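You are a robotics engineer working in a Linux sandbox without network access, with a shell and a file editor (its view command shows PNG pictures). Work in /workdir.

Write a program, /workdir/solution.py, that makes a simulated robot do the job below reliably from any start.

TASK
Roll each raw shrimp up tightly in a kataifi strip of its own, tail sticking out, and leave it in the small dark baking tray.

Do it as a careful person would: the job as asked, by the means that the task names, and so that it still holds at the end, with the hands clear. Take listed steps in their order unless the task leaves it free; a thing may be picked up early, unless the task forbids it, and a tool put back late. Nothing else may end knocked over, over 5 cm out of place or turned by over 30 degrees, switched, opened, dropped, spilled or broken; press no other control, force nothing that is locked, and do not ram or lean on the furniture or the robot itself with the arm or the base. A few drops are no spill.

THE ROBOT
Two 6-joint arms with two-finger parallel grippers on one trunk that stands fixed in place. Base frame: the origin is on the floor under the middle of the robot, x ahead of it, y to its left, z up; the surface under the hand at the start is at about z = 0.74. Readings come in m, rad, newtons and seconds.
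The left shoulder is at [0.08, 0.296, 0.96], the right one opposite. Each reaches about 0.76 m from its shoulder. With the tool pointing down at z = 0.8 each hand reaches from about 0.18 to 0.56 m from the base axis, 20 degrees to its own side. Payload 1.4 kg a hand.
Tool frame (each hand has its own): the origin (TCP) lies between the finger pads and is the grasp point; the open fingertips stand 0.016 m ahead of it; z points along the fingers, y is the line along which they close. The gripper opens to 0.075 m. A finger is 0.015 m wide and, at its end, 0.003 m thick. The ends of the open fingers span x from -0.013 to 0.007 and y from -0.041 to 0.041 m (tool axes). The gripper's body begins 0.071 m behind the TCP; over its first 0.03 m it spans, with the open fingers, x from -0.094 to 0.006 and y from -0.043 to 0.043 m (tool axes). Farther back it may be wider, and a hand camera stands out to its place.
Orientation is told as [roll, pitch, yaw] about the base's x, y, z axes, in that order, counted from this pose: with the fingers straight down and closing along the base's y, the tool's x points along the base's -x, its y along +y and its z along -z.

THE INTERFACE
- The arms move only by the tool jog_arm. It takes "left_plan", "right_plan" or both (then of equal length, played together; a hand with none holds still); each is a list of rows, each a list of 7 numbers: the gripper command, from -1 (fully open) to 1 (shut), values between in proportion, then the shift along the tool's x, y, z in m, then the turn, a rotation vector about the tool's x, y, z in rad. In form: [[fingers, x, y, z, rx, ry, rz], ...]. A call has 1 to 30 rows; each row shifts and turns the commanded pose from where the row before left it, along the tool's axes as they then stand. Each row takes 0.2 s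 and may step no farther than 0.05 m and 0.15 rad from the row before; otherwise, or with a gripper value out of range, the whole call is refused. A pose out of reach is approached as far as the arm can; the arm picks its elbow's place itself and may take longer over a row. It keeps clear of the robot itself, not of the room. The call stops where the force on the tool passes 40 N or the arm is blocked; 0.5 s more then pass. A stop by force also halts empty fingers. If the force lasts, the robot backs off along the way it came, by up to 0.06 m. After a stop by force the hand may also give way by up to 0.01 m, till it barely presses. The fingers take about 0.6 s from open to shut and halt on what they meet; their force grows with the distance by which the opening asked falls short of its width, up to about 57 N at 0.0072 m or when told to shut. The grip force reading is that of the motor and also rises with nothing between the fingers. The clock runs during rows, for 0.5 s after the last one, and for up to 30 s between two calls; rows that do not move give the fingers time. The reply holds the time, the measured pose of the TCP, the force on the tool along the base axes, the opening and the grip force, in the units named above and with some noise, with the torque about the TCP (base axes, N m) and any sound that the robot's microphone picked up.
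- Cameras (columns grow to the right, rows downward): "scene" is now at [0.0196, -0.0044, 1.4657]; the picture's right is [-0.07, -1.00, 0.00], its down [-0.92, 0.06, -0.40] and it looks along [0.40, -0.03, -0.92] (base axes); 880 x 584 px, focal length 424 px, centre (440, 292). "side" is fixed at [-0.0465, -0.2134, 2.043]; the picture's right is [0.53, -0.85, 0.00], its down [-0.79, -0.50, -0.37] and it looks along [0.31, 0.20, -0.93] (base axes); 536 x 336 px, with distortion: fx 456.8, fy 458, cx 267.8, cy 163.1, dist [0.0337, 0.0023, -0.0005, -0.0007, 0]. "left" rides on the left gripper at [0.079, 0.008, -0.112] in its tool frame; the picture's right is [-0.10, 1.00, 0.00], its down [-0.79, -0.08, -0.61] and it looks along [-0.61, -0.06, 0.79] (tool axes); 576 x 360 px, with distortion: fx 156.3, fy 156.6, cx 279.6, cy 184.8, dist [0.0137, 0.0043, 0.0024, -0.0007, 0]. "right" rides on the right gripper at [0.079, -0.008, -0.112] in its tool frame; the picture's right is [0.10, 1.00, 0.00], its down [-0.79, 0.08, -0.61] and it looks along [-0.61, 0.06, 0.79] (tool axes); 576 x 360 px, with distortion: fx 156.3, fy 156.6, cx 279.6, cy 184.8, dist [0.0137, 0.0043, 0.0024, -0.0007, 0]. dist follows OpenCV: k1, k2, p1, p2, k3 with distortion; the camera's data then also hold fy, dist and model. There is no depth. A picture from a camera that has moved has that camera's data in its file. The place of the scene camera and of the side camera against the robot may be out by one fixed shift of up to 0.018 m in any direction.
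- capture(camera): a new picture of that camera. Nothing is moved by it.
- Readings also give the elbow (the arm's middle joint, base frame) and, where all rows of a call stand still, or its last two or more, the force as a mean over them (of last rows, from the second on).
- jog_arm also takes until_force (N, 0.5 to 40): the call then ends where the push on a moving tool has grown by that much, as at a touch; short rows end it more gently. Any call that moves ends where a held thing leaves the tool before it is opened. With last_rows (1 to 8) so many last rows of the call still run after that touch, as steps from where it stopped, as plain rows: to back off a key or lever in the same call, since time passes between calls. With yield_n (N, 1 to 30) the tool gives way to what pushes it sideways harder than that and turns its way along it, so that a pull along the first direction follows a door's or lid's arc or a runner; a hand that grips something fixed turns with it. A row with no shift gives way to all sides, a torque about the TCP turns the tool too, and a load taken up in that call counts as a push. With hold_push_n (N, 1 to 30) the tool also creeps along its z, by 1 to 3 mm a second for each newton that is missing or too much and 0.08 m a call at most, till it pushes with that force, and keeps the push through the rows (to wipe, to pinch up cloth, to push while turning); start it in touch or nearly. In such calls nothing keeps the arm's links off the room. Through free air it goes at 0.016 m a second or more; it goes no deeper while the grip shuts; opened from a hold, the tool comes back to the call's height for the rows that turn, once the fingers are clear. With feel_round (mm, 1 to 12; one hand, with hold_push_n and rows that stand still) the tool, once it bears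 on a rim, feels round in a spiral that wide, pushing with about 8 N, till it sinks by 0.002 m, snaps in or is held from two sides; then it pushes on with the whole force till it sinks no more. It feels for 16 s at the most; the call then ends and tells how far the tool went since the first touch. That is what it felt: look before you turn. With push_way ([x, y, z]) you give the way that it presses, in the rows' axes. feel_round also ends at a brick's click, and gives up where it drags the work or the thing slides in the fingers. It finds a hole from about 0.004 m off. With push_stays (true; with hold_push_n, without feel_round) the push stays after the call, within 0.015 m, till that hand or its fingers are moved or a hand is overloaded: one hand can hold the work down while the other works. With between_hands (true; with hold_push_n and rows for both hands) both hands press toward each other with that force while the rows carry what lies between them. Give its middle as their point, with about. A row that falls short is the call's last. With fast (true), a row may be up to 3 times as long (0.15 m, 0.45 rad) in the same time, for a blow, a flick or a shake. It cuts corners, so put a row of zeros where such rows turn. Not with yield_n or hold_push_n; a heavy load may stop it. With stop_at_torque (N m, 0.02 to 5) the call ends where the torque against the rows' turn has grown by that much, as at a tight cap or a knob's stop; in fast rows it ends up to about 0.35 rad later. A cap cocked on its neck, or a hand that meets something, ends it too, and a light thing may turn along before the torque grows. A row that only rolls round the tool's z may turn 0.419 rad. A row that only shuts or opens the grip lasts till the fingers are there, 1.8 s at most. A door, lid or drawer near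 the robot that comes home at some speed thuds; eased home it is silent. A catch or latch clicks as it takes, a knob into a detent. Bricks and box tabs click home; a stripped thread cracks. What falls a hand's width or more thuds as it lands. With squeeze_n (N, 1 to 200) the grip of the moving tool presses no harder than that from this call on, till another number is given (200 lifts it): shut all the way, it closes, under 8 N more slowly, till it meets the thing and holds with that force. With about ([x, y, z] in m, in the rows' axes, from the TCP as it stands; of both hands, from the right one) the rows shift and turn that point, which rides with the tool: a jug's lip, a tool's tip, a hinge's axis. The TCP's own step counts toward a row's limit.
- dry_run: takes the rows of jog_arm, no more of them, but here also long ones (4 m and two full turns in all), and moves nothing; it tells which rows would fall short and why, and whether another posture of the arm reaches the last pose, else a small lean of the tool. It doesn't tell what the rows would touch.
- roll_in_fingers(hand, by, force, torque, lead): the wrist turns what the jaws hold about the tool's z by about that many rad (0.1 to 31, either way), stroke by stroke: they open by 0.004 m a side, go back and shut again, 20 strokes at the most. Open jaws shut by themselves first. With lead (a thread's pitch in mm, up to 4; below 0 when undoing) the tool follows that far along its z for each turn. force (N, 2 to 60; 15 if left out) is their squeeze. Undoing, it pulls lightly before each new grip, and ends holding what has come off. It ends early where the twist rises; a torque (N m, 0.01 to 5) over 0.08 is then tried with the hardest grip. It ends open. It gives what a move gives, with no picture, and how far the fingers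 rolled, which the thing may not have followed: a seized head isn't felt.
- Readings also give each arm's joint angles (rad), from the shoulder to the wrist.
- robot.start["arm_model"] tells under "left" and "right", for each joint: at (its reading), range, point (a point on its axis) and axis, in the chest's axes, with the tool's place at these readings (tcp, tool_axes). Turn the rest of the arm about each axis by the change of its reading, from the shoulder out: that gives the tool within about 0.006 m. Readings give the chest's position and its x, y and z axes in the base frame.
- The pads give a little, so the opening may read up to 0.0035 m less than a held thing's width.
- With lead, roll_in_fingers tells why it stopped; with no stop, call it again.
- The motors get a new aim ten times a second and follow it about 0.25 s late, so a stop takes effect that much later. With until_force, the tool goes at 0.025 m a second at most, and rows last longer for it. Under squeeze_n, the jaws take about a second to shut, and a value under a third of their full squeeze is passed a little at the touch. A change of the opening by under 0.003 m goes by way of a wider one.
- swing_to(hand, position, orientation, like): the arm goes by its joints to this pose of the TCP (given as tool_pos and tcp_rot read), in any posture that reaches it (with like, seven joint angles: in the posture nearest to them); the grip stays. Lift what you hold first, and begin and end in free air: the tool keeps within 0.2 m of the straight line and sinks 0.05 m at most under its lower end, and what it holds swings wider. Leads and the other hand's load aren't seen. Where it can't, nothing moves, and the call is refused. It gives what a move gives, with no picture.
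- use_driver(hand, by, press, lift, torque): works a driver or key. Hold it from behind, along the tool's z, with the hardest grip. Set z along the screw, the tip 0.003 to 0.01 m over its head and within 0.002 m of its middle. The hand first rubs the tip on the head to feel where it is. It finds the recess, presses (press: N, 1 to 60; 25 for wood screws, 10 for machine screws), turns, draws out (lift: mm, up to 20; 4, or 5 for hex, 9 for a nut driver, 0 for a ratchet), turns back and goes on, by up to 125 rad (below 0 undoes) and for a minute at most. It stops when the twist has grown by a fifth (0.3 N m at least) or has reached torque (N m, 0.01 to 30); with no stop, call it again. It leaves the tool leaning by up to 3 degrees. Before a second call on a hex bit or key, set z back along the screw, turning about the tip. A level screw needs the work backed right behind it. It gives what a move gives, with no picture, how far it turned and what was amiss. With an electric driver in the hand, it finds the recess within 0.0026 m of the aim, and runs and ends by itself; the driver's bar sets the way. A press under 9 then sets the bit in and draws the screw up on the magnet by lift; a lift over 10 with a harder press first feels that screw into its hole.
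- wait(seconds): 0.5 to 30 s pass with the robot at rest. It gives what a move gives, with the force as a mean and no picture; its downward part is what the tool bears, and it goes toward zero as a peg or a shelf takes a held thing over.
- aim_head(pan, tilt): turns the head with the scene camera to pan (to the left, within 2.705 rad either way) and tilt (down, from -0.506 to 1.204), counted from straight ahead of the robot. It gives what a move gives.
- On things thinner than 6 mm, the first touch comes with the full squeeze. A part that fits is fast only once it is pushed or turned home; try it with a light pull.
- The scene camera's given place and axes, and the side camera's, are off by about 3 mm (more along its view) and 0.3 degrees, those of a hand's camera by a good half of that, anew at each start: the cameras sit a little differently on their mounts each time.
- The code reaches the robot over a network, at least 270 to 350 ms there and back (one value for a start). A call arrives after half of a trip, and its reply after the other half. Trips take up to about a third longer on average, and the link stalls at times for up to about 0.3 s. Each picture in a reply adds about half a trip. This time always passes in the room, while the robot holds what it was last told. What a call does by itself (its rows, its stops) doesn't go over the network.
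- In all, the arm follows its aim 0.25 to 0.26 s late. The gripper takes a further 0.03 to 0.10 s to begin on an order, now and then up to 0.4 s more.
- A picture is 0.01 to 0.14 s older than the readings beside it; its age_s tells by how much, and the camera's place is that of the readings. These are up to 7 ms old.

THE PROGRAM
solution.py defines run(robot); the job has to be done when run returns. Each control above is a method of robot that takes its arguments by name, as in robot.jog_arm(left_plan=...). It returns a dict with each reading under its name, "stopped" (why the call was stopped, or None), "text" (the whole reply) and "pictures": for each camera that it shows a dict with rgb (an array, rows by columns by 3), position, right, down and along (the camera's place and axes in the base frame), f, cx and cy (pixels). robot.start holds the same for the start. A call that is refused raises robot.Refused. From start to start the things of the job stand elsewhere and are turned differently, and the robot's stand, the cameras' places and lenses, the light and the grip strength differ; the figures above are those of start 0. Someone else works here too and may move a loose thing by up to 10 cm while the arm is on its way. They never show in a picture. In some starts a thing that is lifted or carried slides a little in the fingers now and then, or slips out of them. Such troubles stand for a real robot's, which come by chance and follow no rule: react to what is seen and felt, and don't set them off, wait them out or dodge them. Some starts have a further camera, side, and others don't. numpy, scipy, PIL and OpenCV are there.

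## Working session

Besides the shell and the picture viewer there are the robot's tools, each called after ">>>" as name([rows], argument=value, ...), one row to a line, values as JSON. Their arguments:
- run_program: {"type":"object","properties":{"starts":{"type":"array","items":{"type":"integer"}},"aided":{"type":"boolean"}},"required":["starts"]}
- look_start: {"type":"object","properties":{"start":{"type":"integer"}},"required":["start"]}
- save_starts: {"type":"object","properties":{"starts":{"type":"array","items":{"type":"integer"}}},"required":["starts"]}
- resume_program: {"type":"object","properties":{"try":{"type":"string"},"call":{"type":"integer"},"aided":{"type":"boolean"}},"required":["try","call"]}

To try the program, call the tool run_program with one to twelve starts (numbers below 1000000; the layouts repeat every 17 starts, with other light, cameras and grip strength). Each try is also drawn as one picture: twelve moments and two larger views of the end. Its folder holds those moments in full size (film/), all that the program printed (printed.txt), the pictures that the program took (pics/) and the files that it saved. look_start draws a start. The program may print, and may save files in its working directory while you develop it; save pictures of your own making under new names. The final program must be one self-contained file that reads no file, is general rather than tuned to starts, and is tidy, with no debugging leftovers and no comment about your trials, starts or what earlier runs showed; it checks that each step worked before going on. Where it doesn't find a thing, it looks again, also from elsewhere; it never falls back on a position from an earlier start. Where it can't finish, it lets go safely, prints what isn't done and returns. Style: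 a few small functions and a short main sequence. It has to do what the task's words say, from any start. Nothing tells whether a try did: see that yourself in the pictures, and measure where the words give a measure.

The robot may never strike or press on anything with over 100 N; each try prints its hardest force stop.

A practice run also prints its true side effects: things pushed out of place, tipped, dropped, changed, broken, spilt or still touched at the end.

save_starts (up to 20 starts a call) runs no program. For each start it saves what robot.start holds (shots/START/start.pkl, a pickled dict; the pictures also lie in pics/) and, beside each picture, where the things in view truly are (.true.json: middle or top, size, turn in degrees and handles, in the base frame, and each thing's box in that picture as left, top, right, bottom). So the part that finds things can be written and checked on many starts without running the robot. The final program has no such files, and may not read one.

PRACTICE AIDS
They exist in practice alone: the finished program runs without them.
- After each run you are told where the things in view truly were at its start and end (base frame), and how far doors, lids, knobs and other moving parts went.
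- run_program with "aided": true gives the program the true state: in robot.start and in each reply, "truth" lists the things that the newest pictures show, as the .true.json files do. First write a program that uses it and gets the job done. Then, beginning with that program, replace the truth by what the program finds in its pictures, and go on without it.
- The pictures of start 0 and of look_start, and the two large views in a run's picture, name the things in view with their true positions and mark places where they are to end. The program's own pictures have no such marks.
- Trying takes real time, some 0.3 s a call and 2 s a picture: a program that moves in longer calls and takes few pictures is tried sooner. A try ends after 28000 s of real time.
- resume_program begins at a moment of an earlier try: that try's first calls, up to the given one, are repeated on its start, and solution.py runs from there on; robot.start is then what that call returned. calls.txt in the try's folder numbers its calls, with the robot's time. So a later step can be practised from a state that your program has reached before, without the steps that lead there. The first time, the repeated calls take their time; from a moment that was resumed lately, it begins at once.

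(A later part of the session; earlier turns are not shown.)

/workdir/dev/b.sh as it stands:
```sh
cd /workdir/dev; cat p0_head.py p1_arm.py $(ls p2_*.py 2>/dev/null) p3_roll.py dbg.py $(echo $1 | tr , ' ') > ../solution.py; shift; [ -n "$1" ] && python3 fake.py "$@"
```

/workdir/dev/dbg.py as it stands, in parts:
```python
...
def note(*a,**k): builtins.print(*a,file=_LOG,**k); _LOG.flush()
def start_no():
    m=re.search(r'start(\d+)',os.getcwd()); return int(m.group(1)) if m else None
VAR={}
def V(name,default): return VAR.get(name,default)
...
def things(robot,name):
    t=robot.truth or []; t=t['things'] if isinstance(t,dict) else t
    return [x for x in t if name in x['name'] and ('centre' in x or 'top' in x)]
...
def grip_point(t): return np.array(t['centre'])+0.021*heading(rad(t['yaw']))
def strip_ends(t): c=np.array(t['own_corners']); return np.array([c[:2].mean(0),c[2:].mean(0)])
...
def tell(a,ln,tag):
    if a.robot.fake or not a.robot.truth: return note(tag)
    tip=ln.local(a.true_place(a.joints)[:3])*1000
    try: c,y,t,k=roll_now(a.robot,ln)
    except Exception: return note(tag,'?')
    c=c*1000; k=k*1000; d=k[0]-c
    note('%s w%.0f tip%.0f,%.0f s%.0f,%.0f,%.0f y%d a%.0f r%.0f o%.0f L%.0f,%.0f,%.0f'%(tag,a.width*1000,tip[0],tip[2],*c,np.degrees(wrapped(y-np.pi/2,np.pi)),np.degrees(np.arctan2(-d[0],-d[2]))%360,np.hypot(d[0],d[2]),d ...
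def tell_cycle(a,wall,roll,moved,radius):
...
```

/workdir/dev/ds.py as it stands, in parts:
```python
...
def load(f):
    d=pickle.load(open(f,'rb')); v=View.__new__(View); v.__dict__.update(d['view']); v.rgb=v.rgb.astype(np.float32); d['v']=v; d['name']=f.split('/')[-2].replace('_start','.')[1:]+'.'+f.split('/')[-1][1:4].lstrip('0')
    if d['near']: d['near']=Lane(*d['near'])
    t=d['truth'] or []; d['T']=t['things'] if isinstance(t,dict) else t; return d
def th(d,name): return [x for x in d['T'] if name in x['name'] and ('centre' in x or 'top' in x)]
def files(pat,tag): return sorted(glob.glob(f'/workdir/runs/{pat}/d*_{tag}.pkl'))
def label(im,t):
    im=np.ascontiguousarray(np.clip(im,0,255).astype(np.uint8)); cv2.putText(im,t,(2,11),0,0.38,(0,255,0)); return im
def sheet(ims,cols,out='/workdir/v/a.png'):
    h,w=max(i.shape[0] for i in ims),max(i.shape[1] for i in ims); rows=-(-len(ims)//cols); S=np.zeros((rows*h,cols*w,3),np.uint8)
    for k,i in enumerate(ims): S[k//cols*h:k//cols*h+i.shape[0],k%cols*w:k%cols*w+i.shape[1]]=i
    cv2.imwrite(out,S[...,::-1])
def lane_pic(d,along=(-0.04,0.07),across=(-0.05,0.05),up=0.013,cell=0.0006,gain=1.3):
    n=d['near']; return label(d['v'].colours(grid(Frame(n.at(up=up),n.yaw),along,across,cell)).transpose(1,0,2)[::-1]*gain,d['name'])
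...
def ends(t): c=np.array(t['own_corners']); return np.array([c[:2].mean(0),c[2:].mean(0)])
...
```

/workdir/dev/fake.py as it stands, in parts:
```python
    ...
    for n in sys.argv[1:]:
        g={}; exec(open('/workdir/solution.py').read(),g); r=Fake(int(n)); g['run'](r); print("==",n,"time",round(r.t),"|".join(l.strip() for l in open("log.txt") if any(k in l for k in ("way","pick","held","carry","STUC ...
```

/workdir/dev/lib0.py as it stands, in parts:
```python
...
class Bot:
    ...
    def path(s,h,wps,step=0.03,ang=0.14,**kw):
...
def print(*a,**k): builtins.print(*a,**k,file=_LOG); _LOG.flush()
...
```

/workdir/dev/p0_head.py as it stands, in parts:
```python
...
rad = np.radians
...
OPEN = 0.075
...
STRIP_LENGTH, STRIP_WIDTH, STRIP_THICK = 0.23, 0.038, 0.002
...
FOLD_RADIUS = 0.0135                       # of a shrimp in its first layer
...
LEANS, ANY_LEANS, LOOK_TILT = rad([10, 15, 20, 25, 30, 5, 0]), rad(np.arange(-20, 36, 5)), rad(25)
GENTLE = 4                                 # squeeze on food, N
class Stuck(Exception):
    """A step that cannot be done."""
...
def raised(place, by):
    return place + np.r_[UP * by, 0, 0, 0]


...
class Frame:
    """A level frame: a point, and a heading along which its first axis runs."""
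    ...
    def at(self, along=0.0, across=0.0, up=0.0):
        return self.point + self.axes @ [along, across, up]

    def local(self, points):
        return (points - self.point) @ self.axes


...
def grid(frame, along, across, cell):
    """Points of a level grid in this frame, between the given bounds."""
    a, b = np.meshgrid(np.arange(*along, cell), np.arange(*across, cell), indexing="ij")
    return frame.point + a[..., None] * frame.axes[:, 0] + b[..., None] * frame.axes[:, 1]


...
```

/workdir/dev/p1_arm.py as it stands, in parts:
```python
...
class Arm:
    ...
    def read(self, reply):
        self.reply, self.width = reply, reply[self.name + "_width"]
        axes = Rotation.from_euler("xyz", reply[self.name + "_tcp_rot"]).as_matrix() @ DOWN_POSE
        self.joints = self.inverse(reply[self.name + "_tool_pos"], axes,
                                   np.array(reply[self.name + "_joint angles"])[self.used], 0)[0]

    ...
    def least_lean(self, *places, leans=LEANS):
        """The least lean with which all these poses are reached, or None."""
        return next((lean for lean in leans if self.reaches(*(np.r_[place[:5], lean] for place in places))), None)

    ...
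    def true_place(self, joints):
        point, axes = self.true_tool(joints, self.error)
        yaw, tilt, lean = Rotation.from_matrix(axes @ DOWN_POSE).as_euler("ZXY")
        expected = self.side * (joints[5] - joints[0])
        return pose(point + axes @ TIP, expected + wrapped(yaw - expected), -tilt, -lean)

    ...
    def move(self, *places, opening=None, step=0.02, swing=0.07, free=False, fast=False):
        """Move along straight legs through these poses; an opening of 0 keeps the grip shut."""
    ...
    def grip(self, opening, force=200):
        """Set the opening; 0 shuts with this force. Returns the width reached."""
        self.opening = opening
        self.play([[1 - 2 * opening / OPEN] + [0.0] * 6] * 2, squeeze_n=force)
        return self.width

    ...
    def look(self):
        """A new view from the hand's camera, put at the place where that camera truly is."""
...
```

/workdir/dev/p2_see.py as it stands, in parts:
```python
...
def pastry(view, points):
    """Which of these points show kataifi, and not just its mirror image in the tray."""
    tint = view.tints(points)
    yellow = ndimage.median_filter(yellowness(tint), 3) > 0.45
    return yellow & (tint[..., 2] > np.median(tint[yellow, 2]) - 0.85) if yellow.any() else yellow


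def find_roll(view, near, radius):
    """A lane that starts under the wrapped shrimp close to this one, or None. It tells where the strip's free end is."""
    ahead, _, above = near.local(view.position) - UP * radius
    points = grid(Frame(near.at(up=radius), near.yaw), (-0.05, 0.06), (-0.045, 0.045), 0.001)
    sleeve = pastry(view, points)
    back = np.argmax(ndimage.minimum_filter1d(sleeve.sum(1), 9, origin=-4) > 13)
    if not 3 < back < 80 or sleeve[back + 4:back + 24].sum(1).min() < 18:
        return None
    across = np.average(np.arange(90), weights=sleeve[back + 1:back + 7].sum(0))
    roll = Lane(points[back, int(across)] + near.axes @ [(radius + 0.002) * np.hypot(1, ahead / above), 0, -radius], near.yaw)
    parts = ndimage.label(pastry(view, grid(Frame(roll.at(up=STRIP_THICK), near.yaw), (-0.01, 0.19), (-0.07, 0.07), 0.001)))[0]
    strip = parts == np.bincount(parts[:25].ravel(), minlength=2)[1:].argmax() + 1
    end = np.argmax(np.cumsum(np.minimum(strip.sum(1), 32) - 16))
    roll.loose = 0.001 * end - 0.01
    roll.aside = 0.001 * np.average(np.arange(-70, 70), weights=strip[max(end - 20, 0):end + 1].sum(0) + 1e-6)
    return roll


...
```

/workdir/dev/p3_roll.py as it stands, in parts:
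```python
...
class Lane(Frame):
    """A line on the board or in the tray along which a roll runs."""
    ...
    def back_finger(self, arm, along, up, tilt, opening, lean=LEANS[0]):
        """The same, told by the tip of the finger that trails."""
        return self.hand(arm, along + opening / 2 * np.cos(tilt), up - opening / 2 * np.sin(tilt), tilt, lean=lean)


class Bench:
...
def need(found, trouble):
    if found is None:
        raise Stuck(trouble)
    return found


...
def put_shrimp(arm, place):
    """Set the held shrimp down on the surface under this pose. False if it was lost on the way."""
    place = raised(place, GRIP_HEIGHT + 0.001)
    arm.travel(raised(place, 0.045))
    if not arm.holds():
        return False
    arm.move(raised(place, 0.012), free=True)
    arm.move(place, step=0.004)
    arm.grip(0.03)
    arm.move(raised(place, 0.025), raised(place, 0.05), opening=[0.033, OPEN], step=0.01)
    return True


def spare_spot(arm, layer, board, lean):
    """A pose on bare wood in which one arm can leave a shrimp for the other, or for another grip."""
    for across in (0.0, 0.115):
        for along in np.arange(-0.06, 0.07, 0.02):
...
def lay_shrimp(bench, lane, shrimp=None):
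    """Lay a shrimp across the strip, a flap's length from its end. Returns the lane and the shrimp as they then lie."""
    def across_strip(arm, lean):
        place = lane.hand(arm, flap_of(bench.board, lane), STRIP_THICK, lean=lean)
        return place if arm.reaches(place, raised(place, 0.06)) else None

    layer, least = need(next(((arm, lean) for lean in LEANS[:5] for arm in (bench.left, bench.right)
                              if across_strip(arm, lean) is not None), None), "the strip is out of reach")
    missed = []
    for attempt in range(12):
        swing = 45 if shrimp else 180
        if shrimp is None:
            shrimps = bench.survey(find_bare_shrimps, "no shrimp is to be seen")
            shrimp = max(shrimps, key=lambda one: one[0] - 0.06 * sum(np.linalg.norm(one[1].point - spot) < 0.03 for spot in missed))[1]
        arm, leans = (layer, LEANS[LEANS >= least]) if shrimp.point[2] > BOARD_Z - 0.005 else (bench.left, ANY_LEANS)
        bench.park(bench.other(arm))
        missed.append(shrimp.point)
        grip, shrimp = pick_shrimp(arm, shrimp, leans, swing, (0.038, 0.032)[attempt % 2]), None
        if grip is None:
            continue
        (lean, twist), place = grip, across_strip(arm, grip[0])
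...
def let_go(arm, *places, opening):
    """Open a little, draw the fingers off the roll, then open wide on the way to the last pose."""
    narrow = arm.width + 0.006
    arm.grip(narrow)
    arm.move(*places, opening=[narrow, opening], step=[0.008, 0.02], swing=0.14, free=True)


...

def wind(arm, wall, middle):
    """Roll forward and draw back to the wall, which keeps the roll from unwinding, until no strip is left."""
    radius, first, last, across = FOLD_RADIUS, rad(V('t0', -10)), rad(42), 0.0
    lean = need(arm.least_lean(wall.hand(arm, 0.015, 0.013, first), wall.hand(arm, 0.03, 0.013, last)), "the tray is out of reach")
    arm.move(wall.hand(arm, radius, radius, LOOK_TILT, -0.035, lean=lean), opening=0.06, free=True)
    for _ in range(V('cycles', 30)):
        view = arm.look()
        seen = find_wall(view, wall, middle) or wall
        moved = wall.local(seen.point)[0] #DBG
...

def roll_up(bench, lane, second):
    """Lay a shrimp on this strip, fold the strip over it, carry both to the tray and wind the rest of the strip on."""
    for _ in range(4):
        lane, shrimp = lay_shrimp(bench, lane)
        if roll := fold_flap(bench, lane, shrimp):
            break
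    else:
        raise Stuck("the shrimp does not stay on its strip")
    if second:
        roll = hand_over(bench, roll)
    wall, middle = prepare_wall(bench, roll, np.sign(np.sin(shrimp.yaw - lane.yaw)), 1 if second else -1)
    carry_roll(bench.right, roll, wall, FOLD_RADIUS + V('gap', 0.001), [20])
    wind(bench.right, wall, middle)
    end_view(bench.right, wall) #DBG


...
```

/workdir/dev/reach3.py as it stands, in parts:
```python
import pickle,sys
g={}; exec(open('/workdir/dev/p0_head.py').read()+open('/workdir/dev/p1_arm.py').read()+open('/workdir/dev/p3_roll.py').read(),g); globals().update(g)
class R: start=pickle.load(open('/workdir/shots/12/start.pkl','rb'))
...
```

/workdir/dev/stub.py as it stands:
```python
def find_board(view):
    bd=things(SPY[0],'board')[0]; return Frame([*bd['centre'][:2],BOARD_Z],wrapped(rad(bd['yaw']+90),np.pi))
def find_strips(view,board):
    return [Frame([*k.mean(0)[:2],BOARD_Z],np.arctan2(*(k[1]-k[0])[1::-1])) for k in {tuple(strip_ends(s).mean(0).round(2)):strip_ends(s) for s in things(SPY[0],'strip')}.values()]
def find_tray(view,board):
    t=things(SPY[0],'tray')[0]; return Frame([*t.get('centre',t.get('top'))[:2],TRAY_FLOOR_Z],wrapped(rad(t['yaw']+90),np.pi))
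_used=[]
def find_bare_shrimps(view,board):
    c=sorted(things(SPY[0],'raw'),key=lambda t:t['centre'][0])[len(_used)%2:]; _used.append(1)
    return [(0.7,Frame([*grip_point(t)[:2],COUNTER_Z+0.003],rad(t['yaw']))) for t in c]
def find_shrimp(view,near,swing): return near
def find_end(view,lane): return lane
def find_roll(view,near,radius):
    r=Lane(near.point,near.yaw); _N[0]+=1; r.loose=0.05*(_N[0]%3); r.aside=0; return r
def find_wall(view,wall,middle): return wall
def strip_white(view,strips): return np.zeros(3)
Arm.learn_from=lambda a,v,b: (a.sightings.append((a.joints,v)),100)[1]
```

```bash
cd /workdir; for r in 022_start12 022_start29 022_start46 023_start12 024_start12 025_start12 026_start12 027_start12; do echo "== $r"; grep -v "^cal\|^resumed\|^STOP" runs/$r/log.txt | sed 's/ w[0-9]* tip[-0-9,]* F[-0-9]*//g; s/ t[0-9]* / /g' | cut -c1-150 | tail -n 7; done; sed -n 1,17p dev/old/e20.py | cut -c1-200
```

```text
== 022_start12
3 relaid w33.4 e [0.7 1.6 0.6] F [ 0 -1 -2]  shr [66 -4 13] y0 ends [ 2  0 -1] [231   0   1]
4 raised w23.6 e [ 1.1  0.6 -1.2] F [-1  0  0]  shr [66 -4 13] y0 ends [ 6  2 14] [231   0   1]
folded s65 h13 y0 a274 r19 L166
-29..29 s77 h15 y3 a346 r13 L154 | open s64 h13 y-3 a288 r17 L167
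-29..29 s76 h16 y2 a346 r12 L152 | open s68 h13 y0 a298 r16 L161
-29..29 s79 h17 y2 a348 r13 L148 | open s69 h13 y-2 a294 r15 L159
-29..29 s81 h17 y0 a337 r15 L146 | open s70 h13 y-2 a296 r16 L157
== 022_start29
1 laid w33.9 e [-1.6  1.7 -0. ] F [ 0  0 -3]  shr [69  6 13] y6 ends [ 0  0 -1] [231   0   1]
2 raised w24.0 e [ 0.1 -1.  -1.3] F [ 1  0 -4]  shr [69  6 13] y6 ends [ 6  1 17] [231   0   1]
folded s81 h13 y9 a248 r32 L149
-29..26 s91 h20 y6 a331 r19 L141 | open s92 h13 y3 a297 r16 L139
-29..26 s100 h16 y4 a327 r15 L133 | open s93 h13 y3 a303 r14 L139
-29..26 s101 h17 y0 a335 r15 L132 | open s90 h13 y3 a287 r17 L143
-29..26 s102 h19 y2 a347 r15 L131 | open s91 h13 y5 a293 r18 L142
== 022_start46
2 relaid w34.1 e [2.1 2.  0.3] F [ 3 -1 -1]  shr [68 10 13] y3 ends [ 0  0 -1] [231   0   1]
3 raised w24.1 e [ 0.8 -0.6  0.9] F [ 1  1 -3]  shr [68 10 13] y3 ends [ 6  1 18] [231   0   1]
folded s69 h13 y2 a257 r32 L161
-29..29 s77 h18 y0 a335 r17 L151 | open s73 h13 y-3 a299 r19 L155
-29..29 s81 h17 y0 a343 r16 L146 | open s77 h12 y-3 a297 r17 L150
-29..29 s84 h16 y0 a347 r14 L139 | open s74 h12 y0 a303 r17 L149
-29..29 s81 h19 y0 a342 r18 L138 | open s70 h13 y-4 a298 r19 L148
== 023_start12
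ready s76 h15 y2 a354 r13 L151
S1 x88 s96 h15 y0 a45 r12 L132 |  s96 h15 y0 a40 r12 L132
S2 x116 s116 h16 y2 a42 r14 L111 |  s118 h15 y2 a42 r14 L109
S3 x155 s153 h15 y-4 a66 r16 L76 |  s153 h15 y-4 a63 r16 L76
S4 x179 s187 h15 y-4 a55 r17 L41 |  s187 h15 y-4 a48 r16 L42
S5 x215 s216 h14 y-2 a78 r12 L16 |  s216 h14 y-2 a80 r12 L17
S1 x249 s251 h11 y-3 a110 r13 L-17 |  s252 h11 y-3 a108 r14 L-18
== 024_start12
 c11 s62 h15 y13 a214 r20 L27
 c13 s51 h14 y13 a165 r20 L27
over s51 h14 y13 a165 r20 L65
pinched s51 h14 y9 a164 r21 L64
hang s91 h37 y6 a153 r21 L25
down s61 h14 y9 a162 r22 L54
relaid s63 h14 y9 a168 r20 L52
== 025_start12
x137 s114 h12 y-34 a152 r16 L114
x151 s115 h13 y-44 a165 r14 L114
x165 s116 h13 y-53 a174 r15 L112
x179 s115 h13 y-42 a163 r14 L113
x193 s115 h13 y-42 a163 r14 L113
x207 s115 h13 y-42 a163 r14 L113
x221 s115 h13 y-42 a163 r14 L113
== 026_start12
 c9 s70 h15 y11 a279 r15 L25
 c13 s62 h14 y6 a250 r16 L15
over2 s49 h14 y4 a196 r16 L-4
wiped s49 h14 y4 a196 r16 L-4
pinched s52 h14 y4 a201 r15 L-10
down s63 h16 y4 a200 r15 L-10
end s59 h14 y3 a188 r16 L-15
== 027_start12
 c9 s109 h14 y8 a111 r13 L-28
 c13 s109 h14 y8 a111 r13 L-51
over s107 h15 y8 a100 r12 L-44
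wiped s101 h14 y5 a66 r10 L-40
pinched s106 h14 y2 a61 r10 L-44
down s70 h18 y0 a51 r11 L8
end s41 h15 y-6 a299 r12 L33
def snug(a,lane):
    w=0.025; s=shrimp_at(a.robot,lane); t0,t1=rad(-20),rad(10); h=w/2+0.0005
    gap=0.016; sd=np.r_[lane.axes@[np.cos(t0),0,-np.sin(t0)],0,0,0]*(gap/2-0.004)
    p0=lane.around(a,s,h,t0,-0.001); a.move(lane.around(a,s,h,t0,-0.028)+sd,opening=w+gap,free=True,swing=0.1); a.move(p0+sd,step=0.007); a.move(p0,opening=w+0.008,step=0.001)
    w=a.grip(0,4); ds=0.3*w/2*(t1-t0)
    a.move(*[lane.around(a,s+u*ds,h+0.002*min(1,3*np.sin(np.pi*u)),t0+u*(t1-t0),-0.001) for u in np.linspace(0,1,10)[1:]]); s+=ds
    w=max(0.025,a.width); note(brief(a,'snug')); a.grip(w+0.007); a.move(lane.around(a,s,h,t1,-0.03),step=0.006,opening=w+0.014); unlimit(a)
def stroke_path(r,tilt,double,b0,b1):
    gamma=rad(40); g=2*r*np.sin(gamma) if double else 0.056; loc=[]
    legs=((g/2+0.003,b0,tilt),(g/2,tilt,tilt+gamma),(-g/2,tilt-gamma,tilt),(-g/2-0.003,tilt,b1)) if double else ((-g/2,b0,tilt),(-g/2-0.003,tilt,b1))
    for x,lo,hi in legs:
        for b in np.linspace(lo,hi,20): loc.append([x*np.cos(tilt)-r*np.sin(b),-x*np.sin(tilt)-r*np.cos(b)])
    loc=np.array(loc); run=np.r_[0,np.cumsum(np.linalg.norm(np.diff(loc,axis=0),axis=1))]
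    return g,run,np.c_[run-loc[:,0],r-loc[:,1]+0.05*run]
def remaining(a): return int(brief(a).split(' L')[1])/1000
def main(robot):
    n=start_no(); double,flick,loss={12:(1,0,18),29:(1,1,8),46:(0,0,12),63:(0,1,4),15:(1,1,14),32:(0,1,8),49:(0,2,2),66:(1,2,6)}.get(n,(1,1,8)); note('variant',n,'double',double,'flick',flick,'loss',l
```

```bash
cd /workdir; grep -h "laid\|^pick" runs/034_start{10,6}/log.txt | head -15 | cut -c1-100; python3 - <<'E'
import sys; sys.path.insert(0,'/workdir/dev')
from ds import *
ims=[]
for n,idx in ((8,[-1]),(10,[-1]),(7,[-1]),(0,[-1]),(3,[-1]),(4,[-1]),(11,[-1]),(1,[-12])):
    fs=files(f'034_start{n}','roll')
    for i in idx:
        d=load(fs[i]); ims.append(lane_pic(d,along=(-0.04,0.16),across=(-0.06,0.06),cell=0.0007,gain=1.5))
sheet(ims,4)
E
```

```text
pick left [-60.   0.  10.] floor -5.0 w20.6
laid [49.  1.] w75 tip57,58 s44,-7,13 y0 a74 r44 o-0 L164,-4,-1
pick left [-84.   0.  15.] floor 1.6 w21.1
laid [43. 16.] w75 tip72,60 s40,4,11 y9 a75 r38 o-11 L168,-15,-1
pick left [-75.   0.  20.] floor 3.5 w20.5
laid [83.  5.] w75 tip71,58 s79,-4,11 y-4 a83 r81 o-1 L124,-4,-1
pick left [-90.   0.  10.] floor 3.7 w20.7
laid [68. -1.] w74 tip70,60 s62,-10,11 y-1 a81 r67 o3 L140,-2,-1
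pick left [-100.    0.   10.] floor 5.6 w20.2
laid [67. 36.] w75 tip69,63 s65,35,10 y3 a80 r65 o-40 L165,-39,1
pick left [-87.   0.  10.] floor -1.2 w20.3
laid [55. -4.] w75 tip59,58 s54,-5,13 y-2 a63 r27 o-4 L177,1,1
pick left [-93.   0.  10.] floor 1.6 w21.2
laid [40.  8.] w75 tip37,59 s39,8,13 y-5 a71 r37 o-8 L165,-4,1
pick left [-93.   0.  10.] floor 4.1 w20.3
```

View /workdir/v/a.png

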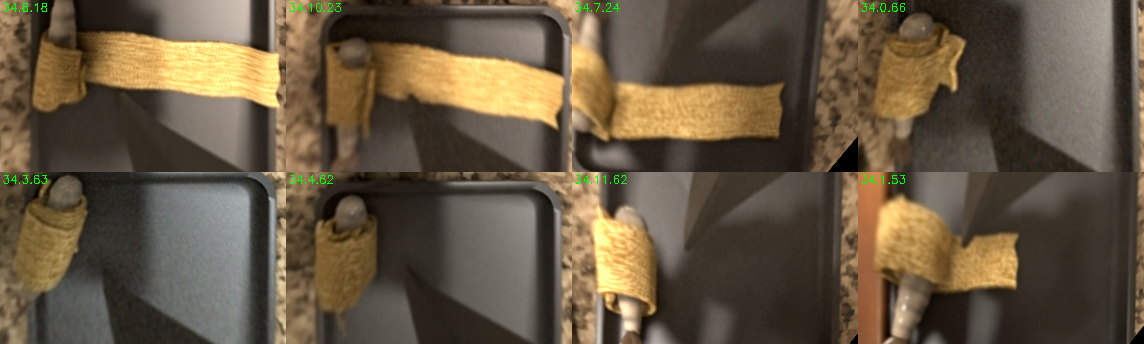

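```bash
cd /workdir; python3 - <<'E'
import sys; sys.path.insert(0,'/workdir/dev')
from ds import *
ims=[]
for n in (10,6):
    fs=files(f'034_start{n}','end')
    for f in fs[:4]:
        d=load(f); ims.append(lane_pic(d,along=(-0.04,0.16),across=(-0.06,0.06),up=0.002,cell=0.0007,gain=1.5))
sheet(ims,4)
for n in (10,):
  for f in sorted(glob.glob(f'/workdir/runs/034_start{n}/d*.pkl'))[:9]:
    d=load(f); print(f[-16:],round(d['t']),[ (ends(s)*1000).round().astype(int).tolist() for s in th(d,'strip') if ends(s)[0,1]<-0.05][:1])
E
```

```text
0/d001_scene.pkl 6 [[[212, -128, 761], [441, -112, 763]]]
0/d002_scene.pkl 76 [[[212, -128, 761], [441, -112, 763]]]
0/d003_scene.pkl 78 [[[212, -128, 761], [441, -112, 763]]]
/d004_shrimp.pkl 82 [[[212, -128, 761], [441, -112, 763]]]
/d005_shrimp.pkl 116 [[[212, -128, 761], [418, -116, 763]]]
t10/d006_end.pkl 116 [[[212, -128, 761], [418, -116, 763]]]
/d007_shrimp.pkl 119 [[[212, -128, 761], [418, -116, 763]]]
/d008_shrimp.pkl 148 [[[212, -128, 761], [416, -116, 763]]]
t10/d009_end.pkl 148 [[[212, -128, 761], [416, -116, 763]]]
```

View /workdir/v/a.png

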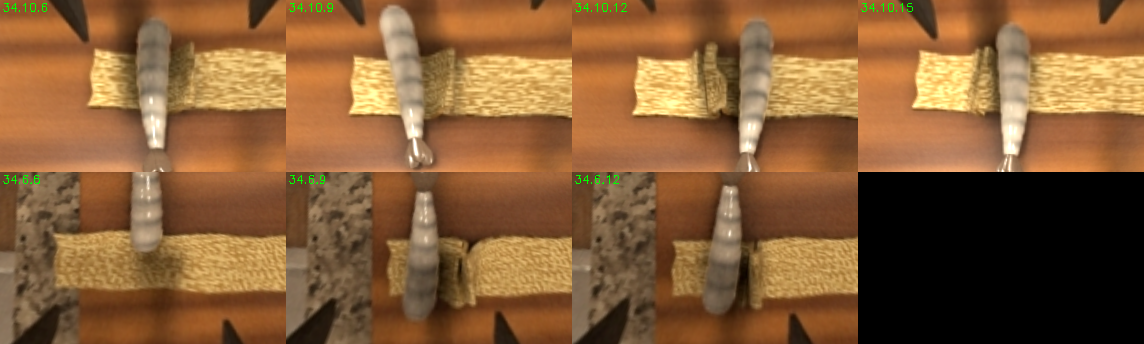

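```bash
cd /workdir; cp dev/p3_roll.py dev/old2/p3_roll_b.py; python3 - <<'E'
p='dev/p3_roll.py'; s=open(p).read()
a=s.index("def wind("); b=s.index("def roll_up(")
s=s[:a]+'''def ride_over(arm, roll, radius, first, lean):
    """Roll forward under the leading fingertip, from this angle off the top, till both fingers can close on the roll.

    Returns how far the roll has run."""
    tilt, reach = rad(V('tilt', -25)), radius - V('press', 0.002)
    angles = np.linspace(first, np.pi / 2 + tilt, 9)
    widths = np.maximum(2 * radius * np.sin(angles - tilt) + 0.004, 0.012)

    def finger(angle, width, off=0.0):
        out = np.interp(angle, [rad(20), angles[-1]], [reach, radius + 0.0035]) + off
        return roll.back_finger(arm, radius * (angle - first) + out * np.sin(angle), radius + out * np.cos(angle), tilt, -width - 0.003, lean)

    arm.move(raised(finger(first, widths[0], 0.008), 0.012), opening=widths[0], swing=0.14, free=True)
    arm.move(finger(first, widths[0], 0.006), *map(finger, angles, widths), opening=[widths[0], *widths], step=V('step', 0.005))
    return radius * (angles[-1] - first), tilt


def wind(arm, wall, middle):
    """Roll forward and draw back to the wall, which keeps the roll from unwinding, until no strip is left."""
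    radius, last, across = FOLD_RADIUS, rad(42), 0.0
    lean = need(arm.least_lean(wall.hand(arm, 0.0, 0.02, rad(-30)), wall.hand(arm, 0.015, 0.013, last), wall.hand(arm, 0.06, 0.013, last),
                               leans=np.sort(LEANS)[V('lean', 0):]), "the tray is out of reach")
    note('lean %.0f' % np.degrees(lean)) #DBG
    arm.move(wall.hand(arm, radius, radius, LOOK_TILT, -0.035, lean=lean), opening=0.06, free=True)
    for _ in range(V('cycles', 30)):
        view = arm.look()
        seen = find_wall(view, wall, middle) or wall
        moved = wall.local(seen.point)[0] #DBG
        wall = Lane(seen.point, wall.yaw + 0.3 * (seen.yaw - wall.yaw))
        roll = need(find_roll(view, Lane(wall.at(radius, across), wall.yaw), radius), "the roll is not to be seen in the tray")
        tell_cycle(arm, wall, roll, moved, radius) #DBG
        if roll.loose < V('done', 0.028):
            return
        wanted = roll.loose - 0.008
        wanted = wanted / np.ceil(wanted / 0.042) + 0.004
        along, across, _ = wall.local(roll.point)
        roll = Lane(wall.at(max(along + 0.003, radius), across), wall.yaw)
        hand = partial(roll.hand, arm, lean=lean)
        run, first = ride_over(arm, roll, radius, np.clip(rad(132) - wanted / radius, rad(-55), 0), lean)
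        tell(arm, roll, '  rode %.0f' % (1000 * run)) #DBG
        if arm.grip(0, GENTLE) < 0.02:
            note('MISSED %.0f' % (1000 * arm.width)) #DBG
            let_go(arm, hand(run, radius, first, -0.022), wall.hand(arm, radius, radius, LOOK_TILT, -0.035, across, lean), opening=0.06)
            continue
        radius = arm.width / 2 + 0.001
        tilts = np.linspace(first, np.clip(first + (wanted - run) / radius, rad(15), last), 8)
        rolling = [hand(run + radius * (tilt - first), radius, tilt, -0.001) for tilt in tilts[1:]]
        back = partial(wall.hand, arm, radius + V('gap', 0.004), across=across - np.clip(0.3 * across, -0.004, 0.004), lean=lean)
        arm.move(*rolling, raised(rolling[-1], 0.002), back(radius + 0.002, tilts[-1], -0.001), back(radius, tilts[-1], -0.001),
                 step=0.006, swing=0.2)
        tell(arm, wall, '  back') #DBG
        let_go(arm, back(radius, tilts[-1], -0.022), back(radius, LOOK_TILT, -0.035), opening=0.06)
    raise Stuck("the strip does not wind up")


'''+s[b:]
s=s.replace("FOLD_RADIUS + V('gap', 0.001), [20])","FOLD_RADIUS + 0.003, [20])")
# put_shrimp diagnostics
s=s.replace('''    arm.move(raised(place, 0.012), free=True)
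    arm.move(place, step=0.004)
    arm.grip(0.03)
    arm.move(raised(place, 0.025), raised(place, 0.05), opening=[0.033, OPEN], step=0.01)
''','''    arm.move(raised(place, 0.012), free=True)
    tell_put(arm, place) #DBG
    arm.move(place, step=0.004)
    tell_put(arm, place) #DBG
    arm.grip(0.03)
    tell_put(arm, place) #DBG
    arm.move(raised(place, 0.025), raised(place, 0.05), opening=[0.033, OPEN], step=0.01)
    tell_put(arm, place, '\\n') #DBG
''')
s=s.replace('''    layer, least = need(next(((arm, lean) for lean in LEANS[:5] for arm in (bench.left, bench.right)
                              if across_strip(arm, lean) is not None), None), "the strip is out of reach")
    missed = []
    for attempt in range(12):
''','''    missed = []
    for attempt in range(12):
        layer, least = need(next(((arm, lean) for lean in LEANS[:5] for arm in (bench.left, bench.right)
                                  if across_strip(arm, lean) is not None), None), "the strip is out of reach")
''')
open(p,'w').write(s)
p='dev/p2_see.py'; s=open(p).read()
s=s.replace('''    parts = ndimage.label(pastry(view, grid(Frame(roll.at(up=STRIP_THICK), near.yaw), (-0.01, 0.19), (-0.07, 0.07), 0.001)))[0]
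''','''    flat = pastry(view, grid(Frame(roll.at(up=STRIP_THICK), near.yaw), (-0.01, 0.19), (-0.07, 0.07), 0.001))
    parts = ndimage.label(ndimage.maximum_filter1d(flat, 11, axis=0))[0] * flat
''')
s=s.replace('''(-0.05, 0.06), (-0.045, 0.045), 0.001)
    sleeve''','''(-0.06, 0.06), (-0.045, 0.045), 0.001)
    sleeve''').replace("if not 3 < back < 80 or","if not 3 < back < 90 or")
open(p,'w').write(s)
E
cat >> dev/dbg.py <<'E'
def tell_put(a,place,end=' | '):
    if a.robot.fake or not a.robot.truth: return
    try:
        tip=a.true_place(a.joints)[:3]; t=min(things(a.robot,'raw'),key=lambda t:np.linalg.norm(grip_point(t)-tip)); c=grip_point(t)
        k=min((strip_ends(s) for s in things(a.robot,'strip')),key=lambda k:np.linalg.norm(k.mean(0)-tip))
        note('z%.1f F%.0f s%.0f,%.0f,%.1f n%.0f'%(1000*(tip[2]-place[2]),a.reply[a.name+'_wrist_force'][2],*(1000*(c-tip)[:2]),1000*(c[2]-0.762),1000*np.linalg.norm(k[1]-k[0])),end=end)
    except Exception: note('?',end=end)
E
cat > dev/v2.py <<'E'
_i=[0,1,2,3,4,5,6,7,8,10,11,12].index((start_no() or 0)%17); VAR.update(rolls=(0,),tilt=[-18,-30][_i%2],press=[0.001,0.003][_i//2%2],cycles=8); note(VAR)
E
sed -i 's/("way","pick"/("lean","way","pick"/' dev/fake.py; sh dev/b.sh stub.py $(seq 0 16) | sed 's/p L[^|]*|//g; s/p R[^|]*|//g' | cut -c1-200
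```

```text
== 0 time 305 way -1 t48|held R -5 5 over-215|c R [-5 0 20 10]|lean 0|held L -5 5 over-215|c L [ -5 -20 -10 10]|c R [-5 0 20 10]|lean 0  
== 1 time 337 way 1 t50|held R -40 5 over17|c R [-15  0 20 10]|lean 0|held L -40 5 over16|c L [-15  0  5 10]|c R [-15 -20 20 10]|lean 0  
== 2 time 332 way 1 t48|held R -40 5 over16|c R [-15 -20 20 10]|lean 0|held L -40 5 over16|c L [-15  0 20 10]|c R [-15  0 20 10]|lean 15  
== 3 time 311 way -1 t51|held R -5 5 over-214|c R [-5 0 20 10]|lean 0|held L -5 5 over-214|c L [ -5 -20 -10 10]|c R [-5 0 20 15]|lean 0  
== 4 time 312 way -1 t49|held R -5 5 over-215|c R [-5 0 20 10]|lean 0|held L -5 5 over-215|c L [ -5 -20 -10 10]|c R [-5 0 20 10]|lean 0  
== 5 time 330 way -1 t51|held R -5 5 over-215|c R [-5 0 20 10]|lean 0|held L -5 20 over-214|c L [ -5 -35 -10 15]|c R [-5 0 20 10]|lean 0  
== 6 time 349 way 1 t47|held L -40 25 over16|c R [-15  0 20 10]|lean 0|held R -40 29 over16|c L [-15  0  5 10]|c R [-15  0 20 10]|lean 5  
== 7 time 330 way 1 t49|held R -40 5 over15|c R [-15  0 20 10]|lean 0|held L -40 5 over16|c L [-15  0  5 10]|c R [-15  0 20 10]|lean 15  
== 8 time 328 way -1 t48|held R -5 5 over-214|c R [-5 0 20 10]|lean 0|held L -5 14 over-214|c L [ -5 -35 -10 15]|c R [-15  0 20 10]|lean 0  
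== 9 time 334 way -1 t49|held R -5 5 over-214|c R [-5 0 20 10]|lean 0|held L -5 14 over-213|c L [ -5 -35 -10 15]|c R [-15  0 20 10]|lean 0  
== 10 time 313 way -1 t51|held R -5 5 over-214|c R [-5 0 20 10]|lean 0|held L -5 5 over-214|c L [ -5 -35 -10 10]|c R [-15  0 20 10]|lean 0  
== 11 time 346 way 1 t50|held R -40 5 over15|c R [-15  0 20 10]|lean 0|held R -40 5 over15|c L [-15  0  5 10]|c R [-15  0 20 10]|lean 5  
== 12 time 306 way 1 t47|held R -40 5 over15|c R [-15  0 20 10]|lean 0|held L -40 5 over16|c L [-15  0 -10 10]|c R [-15  0 20 15]|lean 5  
== 13 time 298 way -1 t47|held L -5 5 over-214|c R [-5 0 20 20]|lean 0|held L -5 5 over-215|c L [ -5 -20 -10 10]|c R [-5 0 20 20]|lean 5  
== 14 time 315 way -1 t51|held R -5 5 over-214|c R [-5 0 20 10]|lean 0|held L -5 5 over-214|c L [ -5 -35 -10 10]|c R [-15  0 20 10]|lean 0  
== 15 time 315 way 1 t48|held R -40 5 over17|c R [-15  0 20 10]|lean 0|held L -40 5 over16|c L [-15  0 -10 10]|c R [-15 -35 20 10]|lean 10  
== 16 time 312 way -1 t48|held R -5 5 over-214|c R [-5 0 20 10]|lean 0|held L -5 5 over-214|c L [-15 -35 -10 10]|c R [-5 0 20 10]|lean 0  
```

```bash
cd /workdir; sh dev/b.sh v2.py
```

```text
(no output)
```

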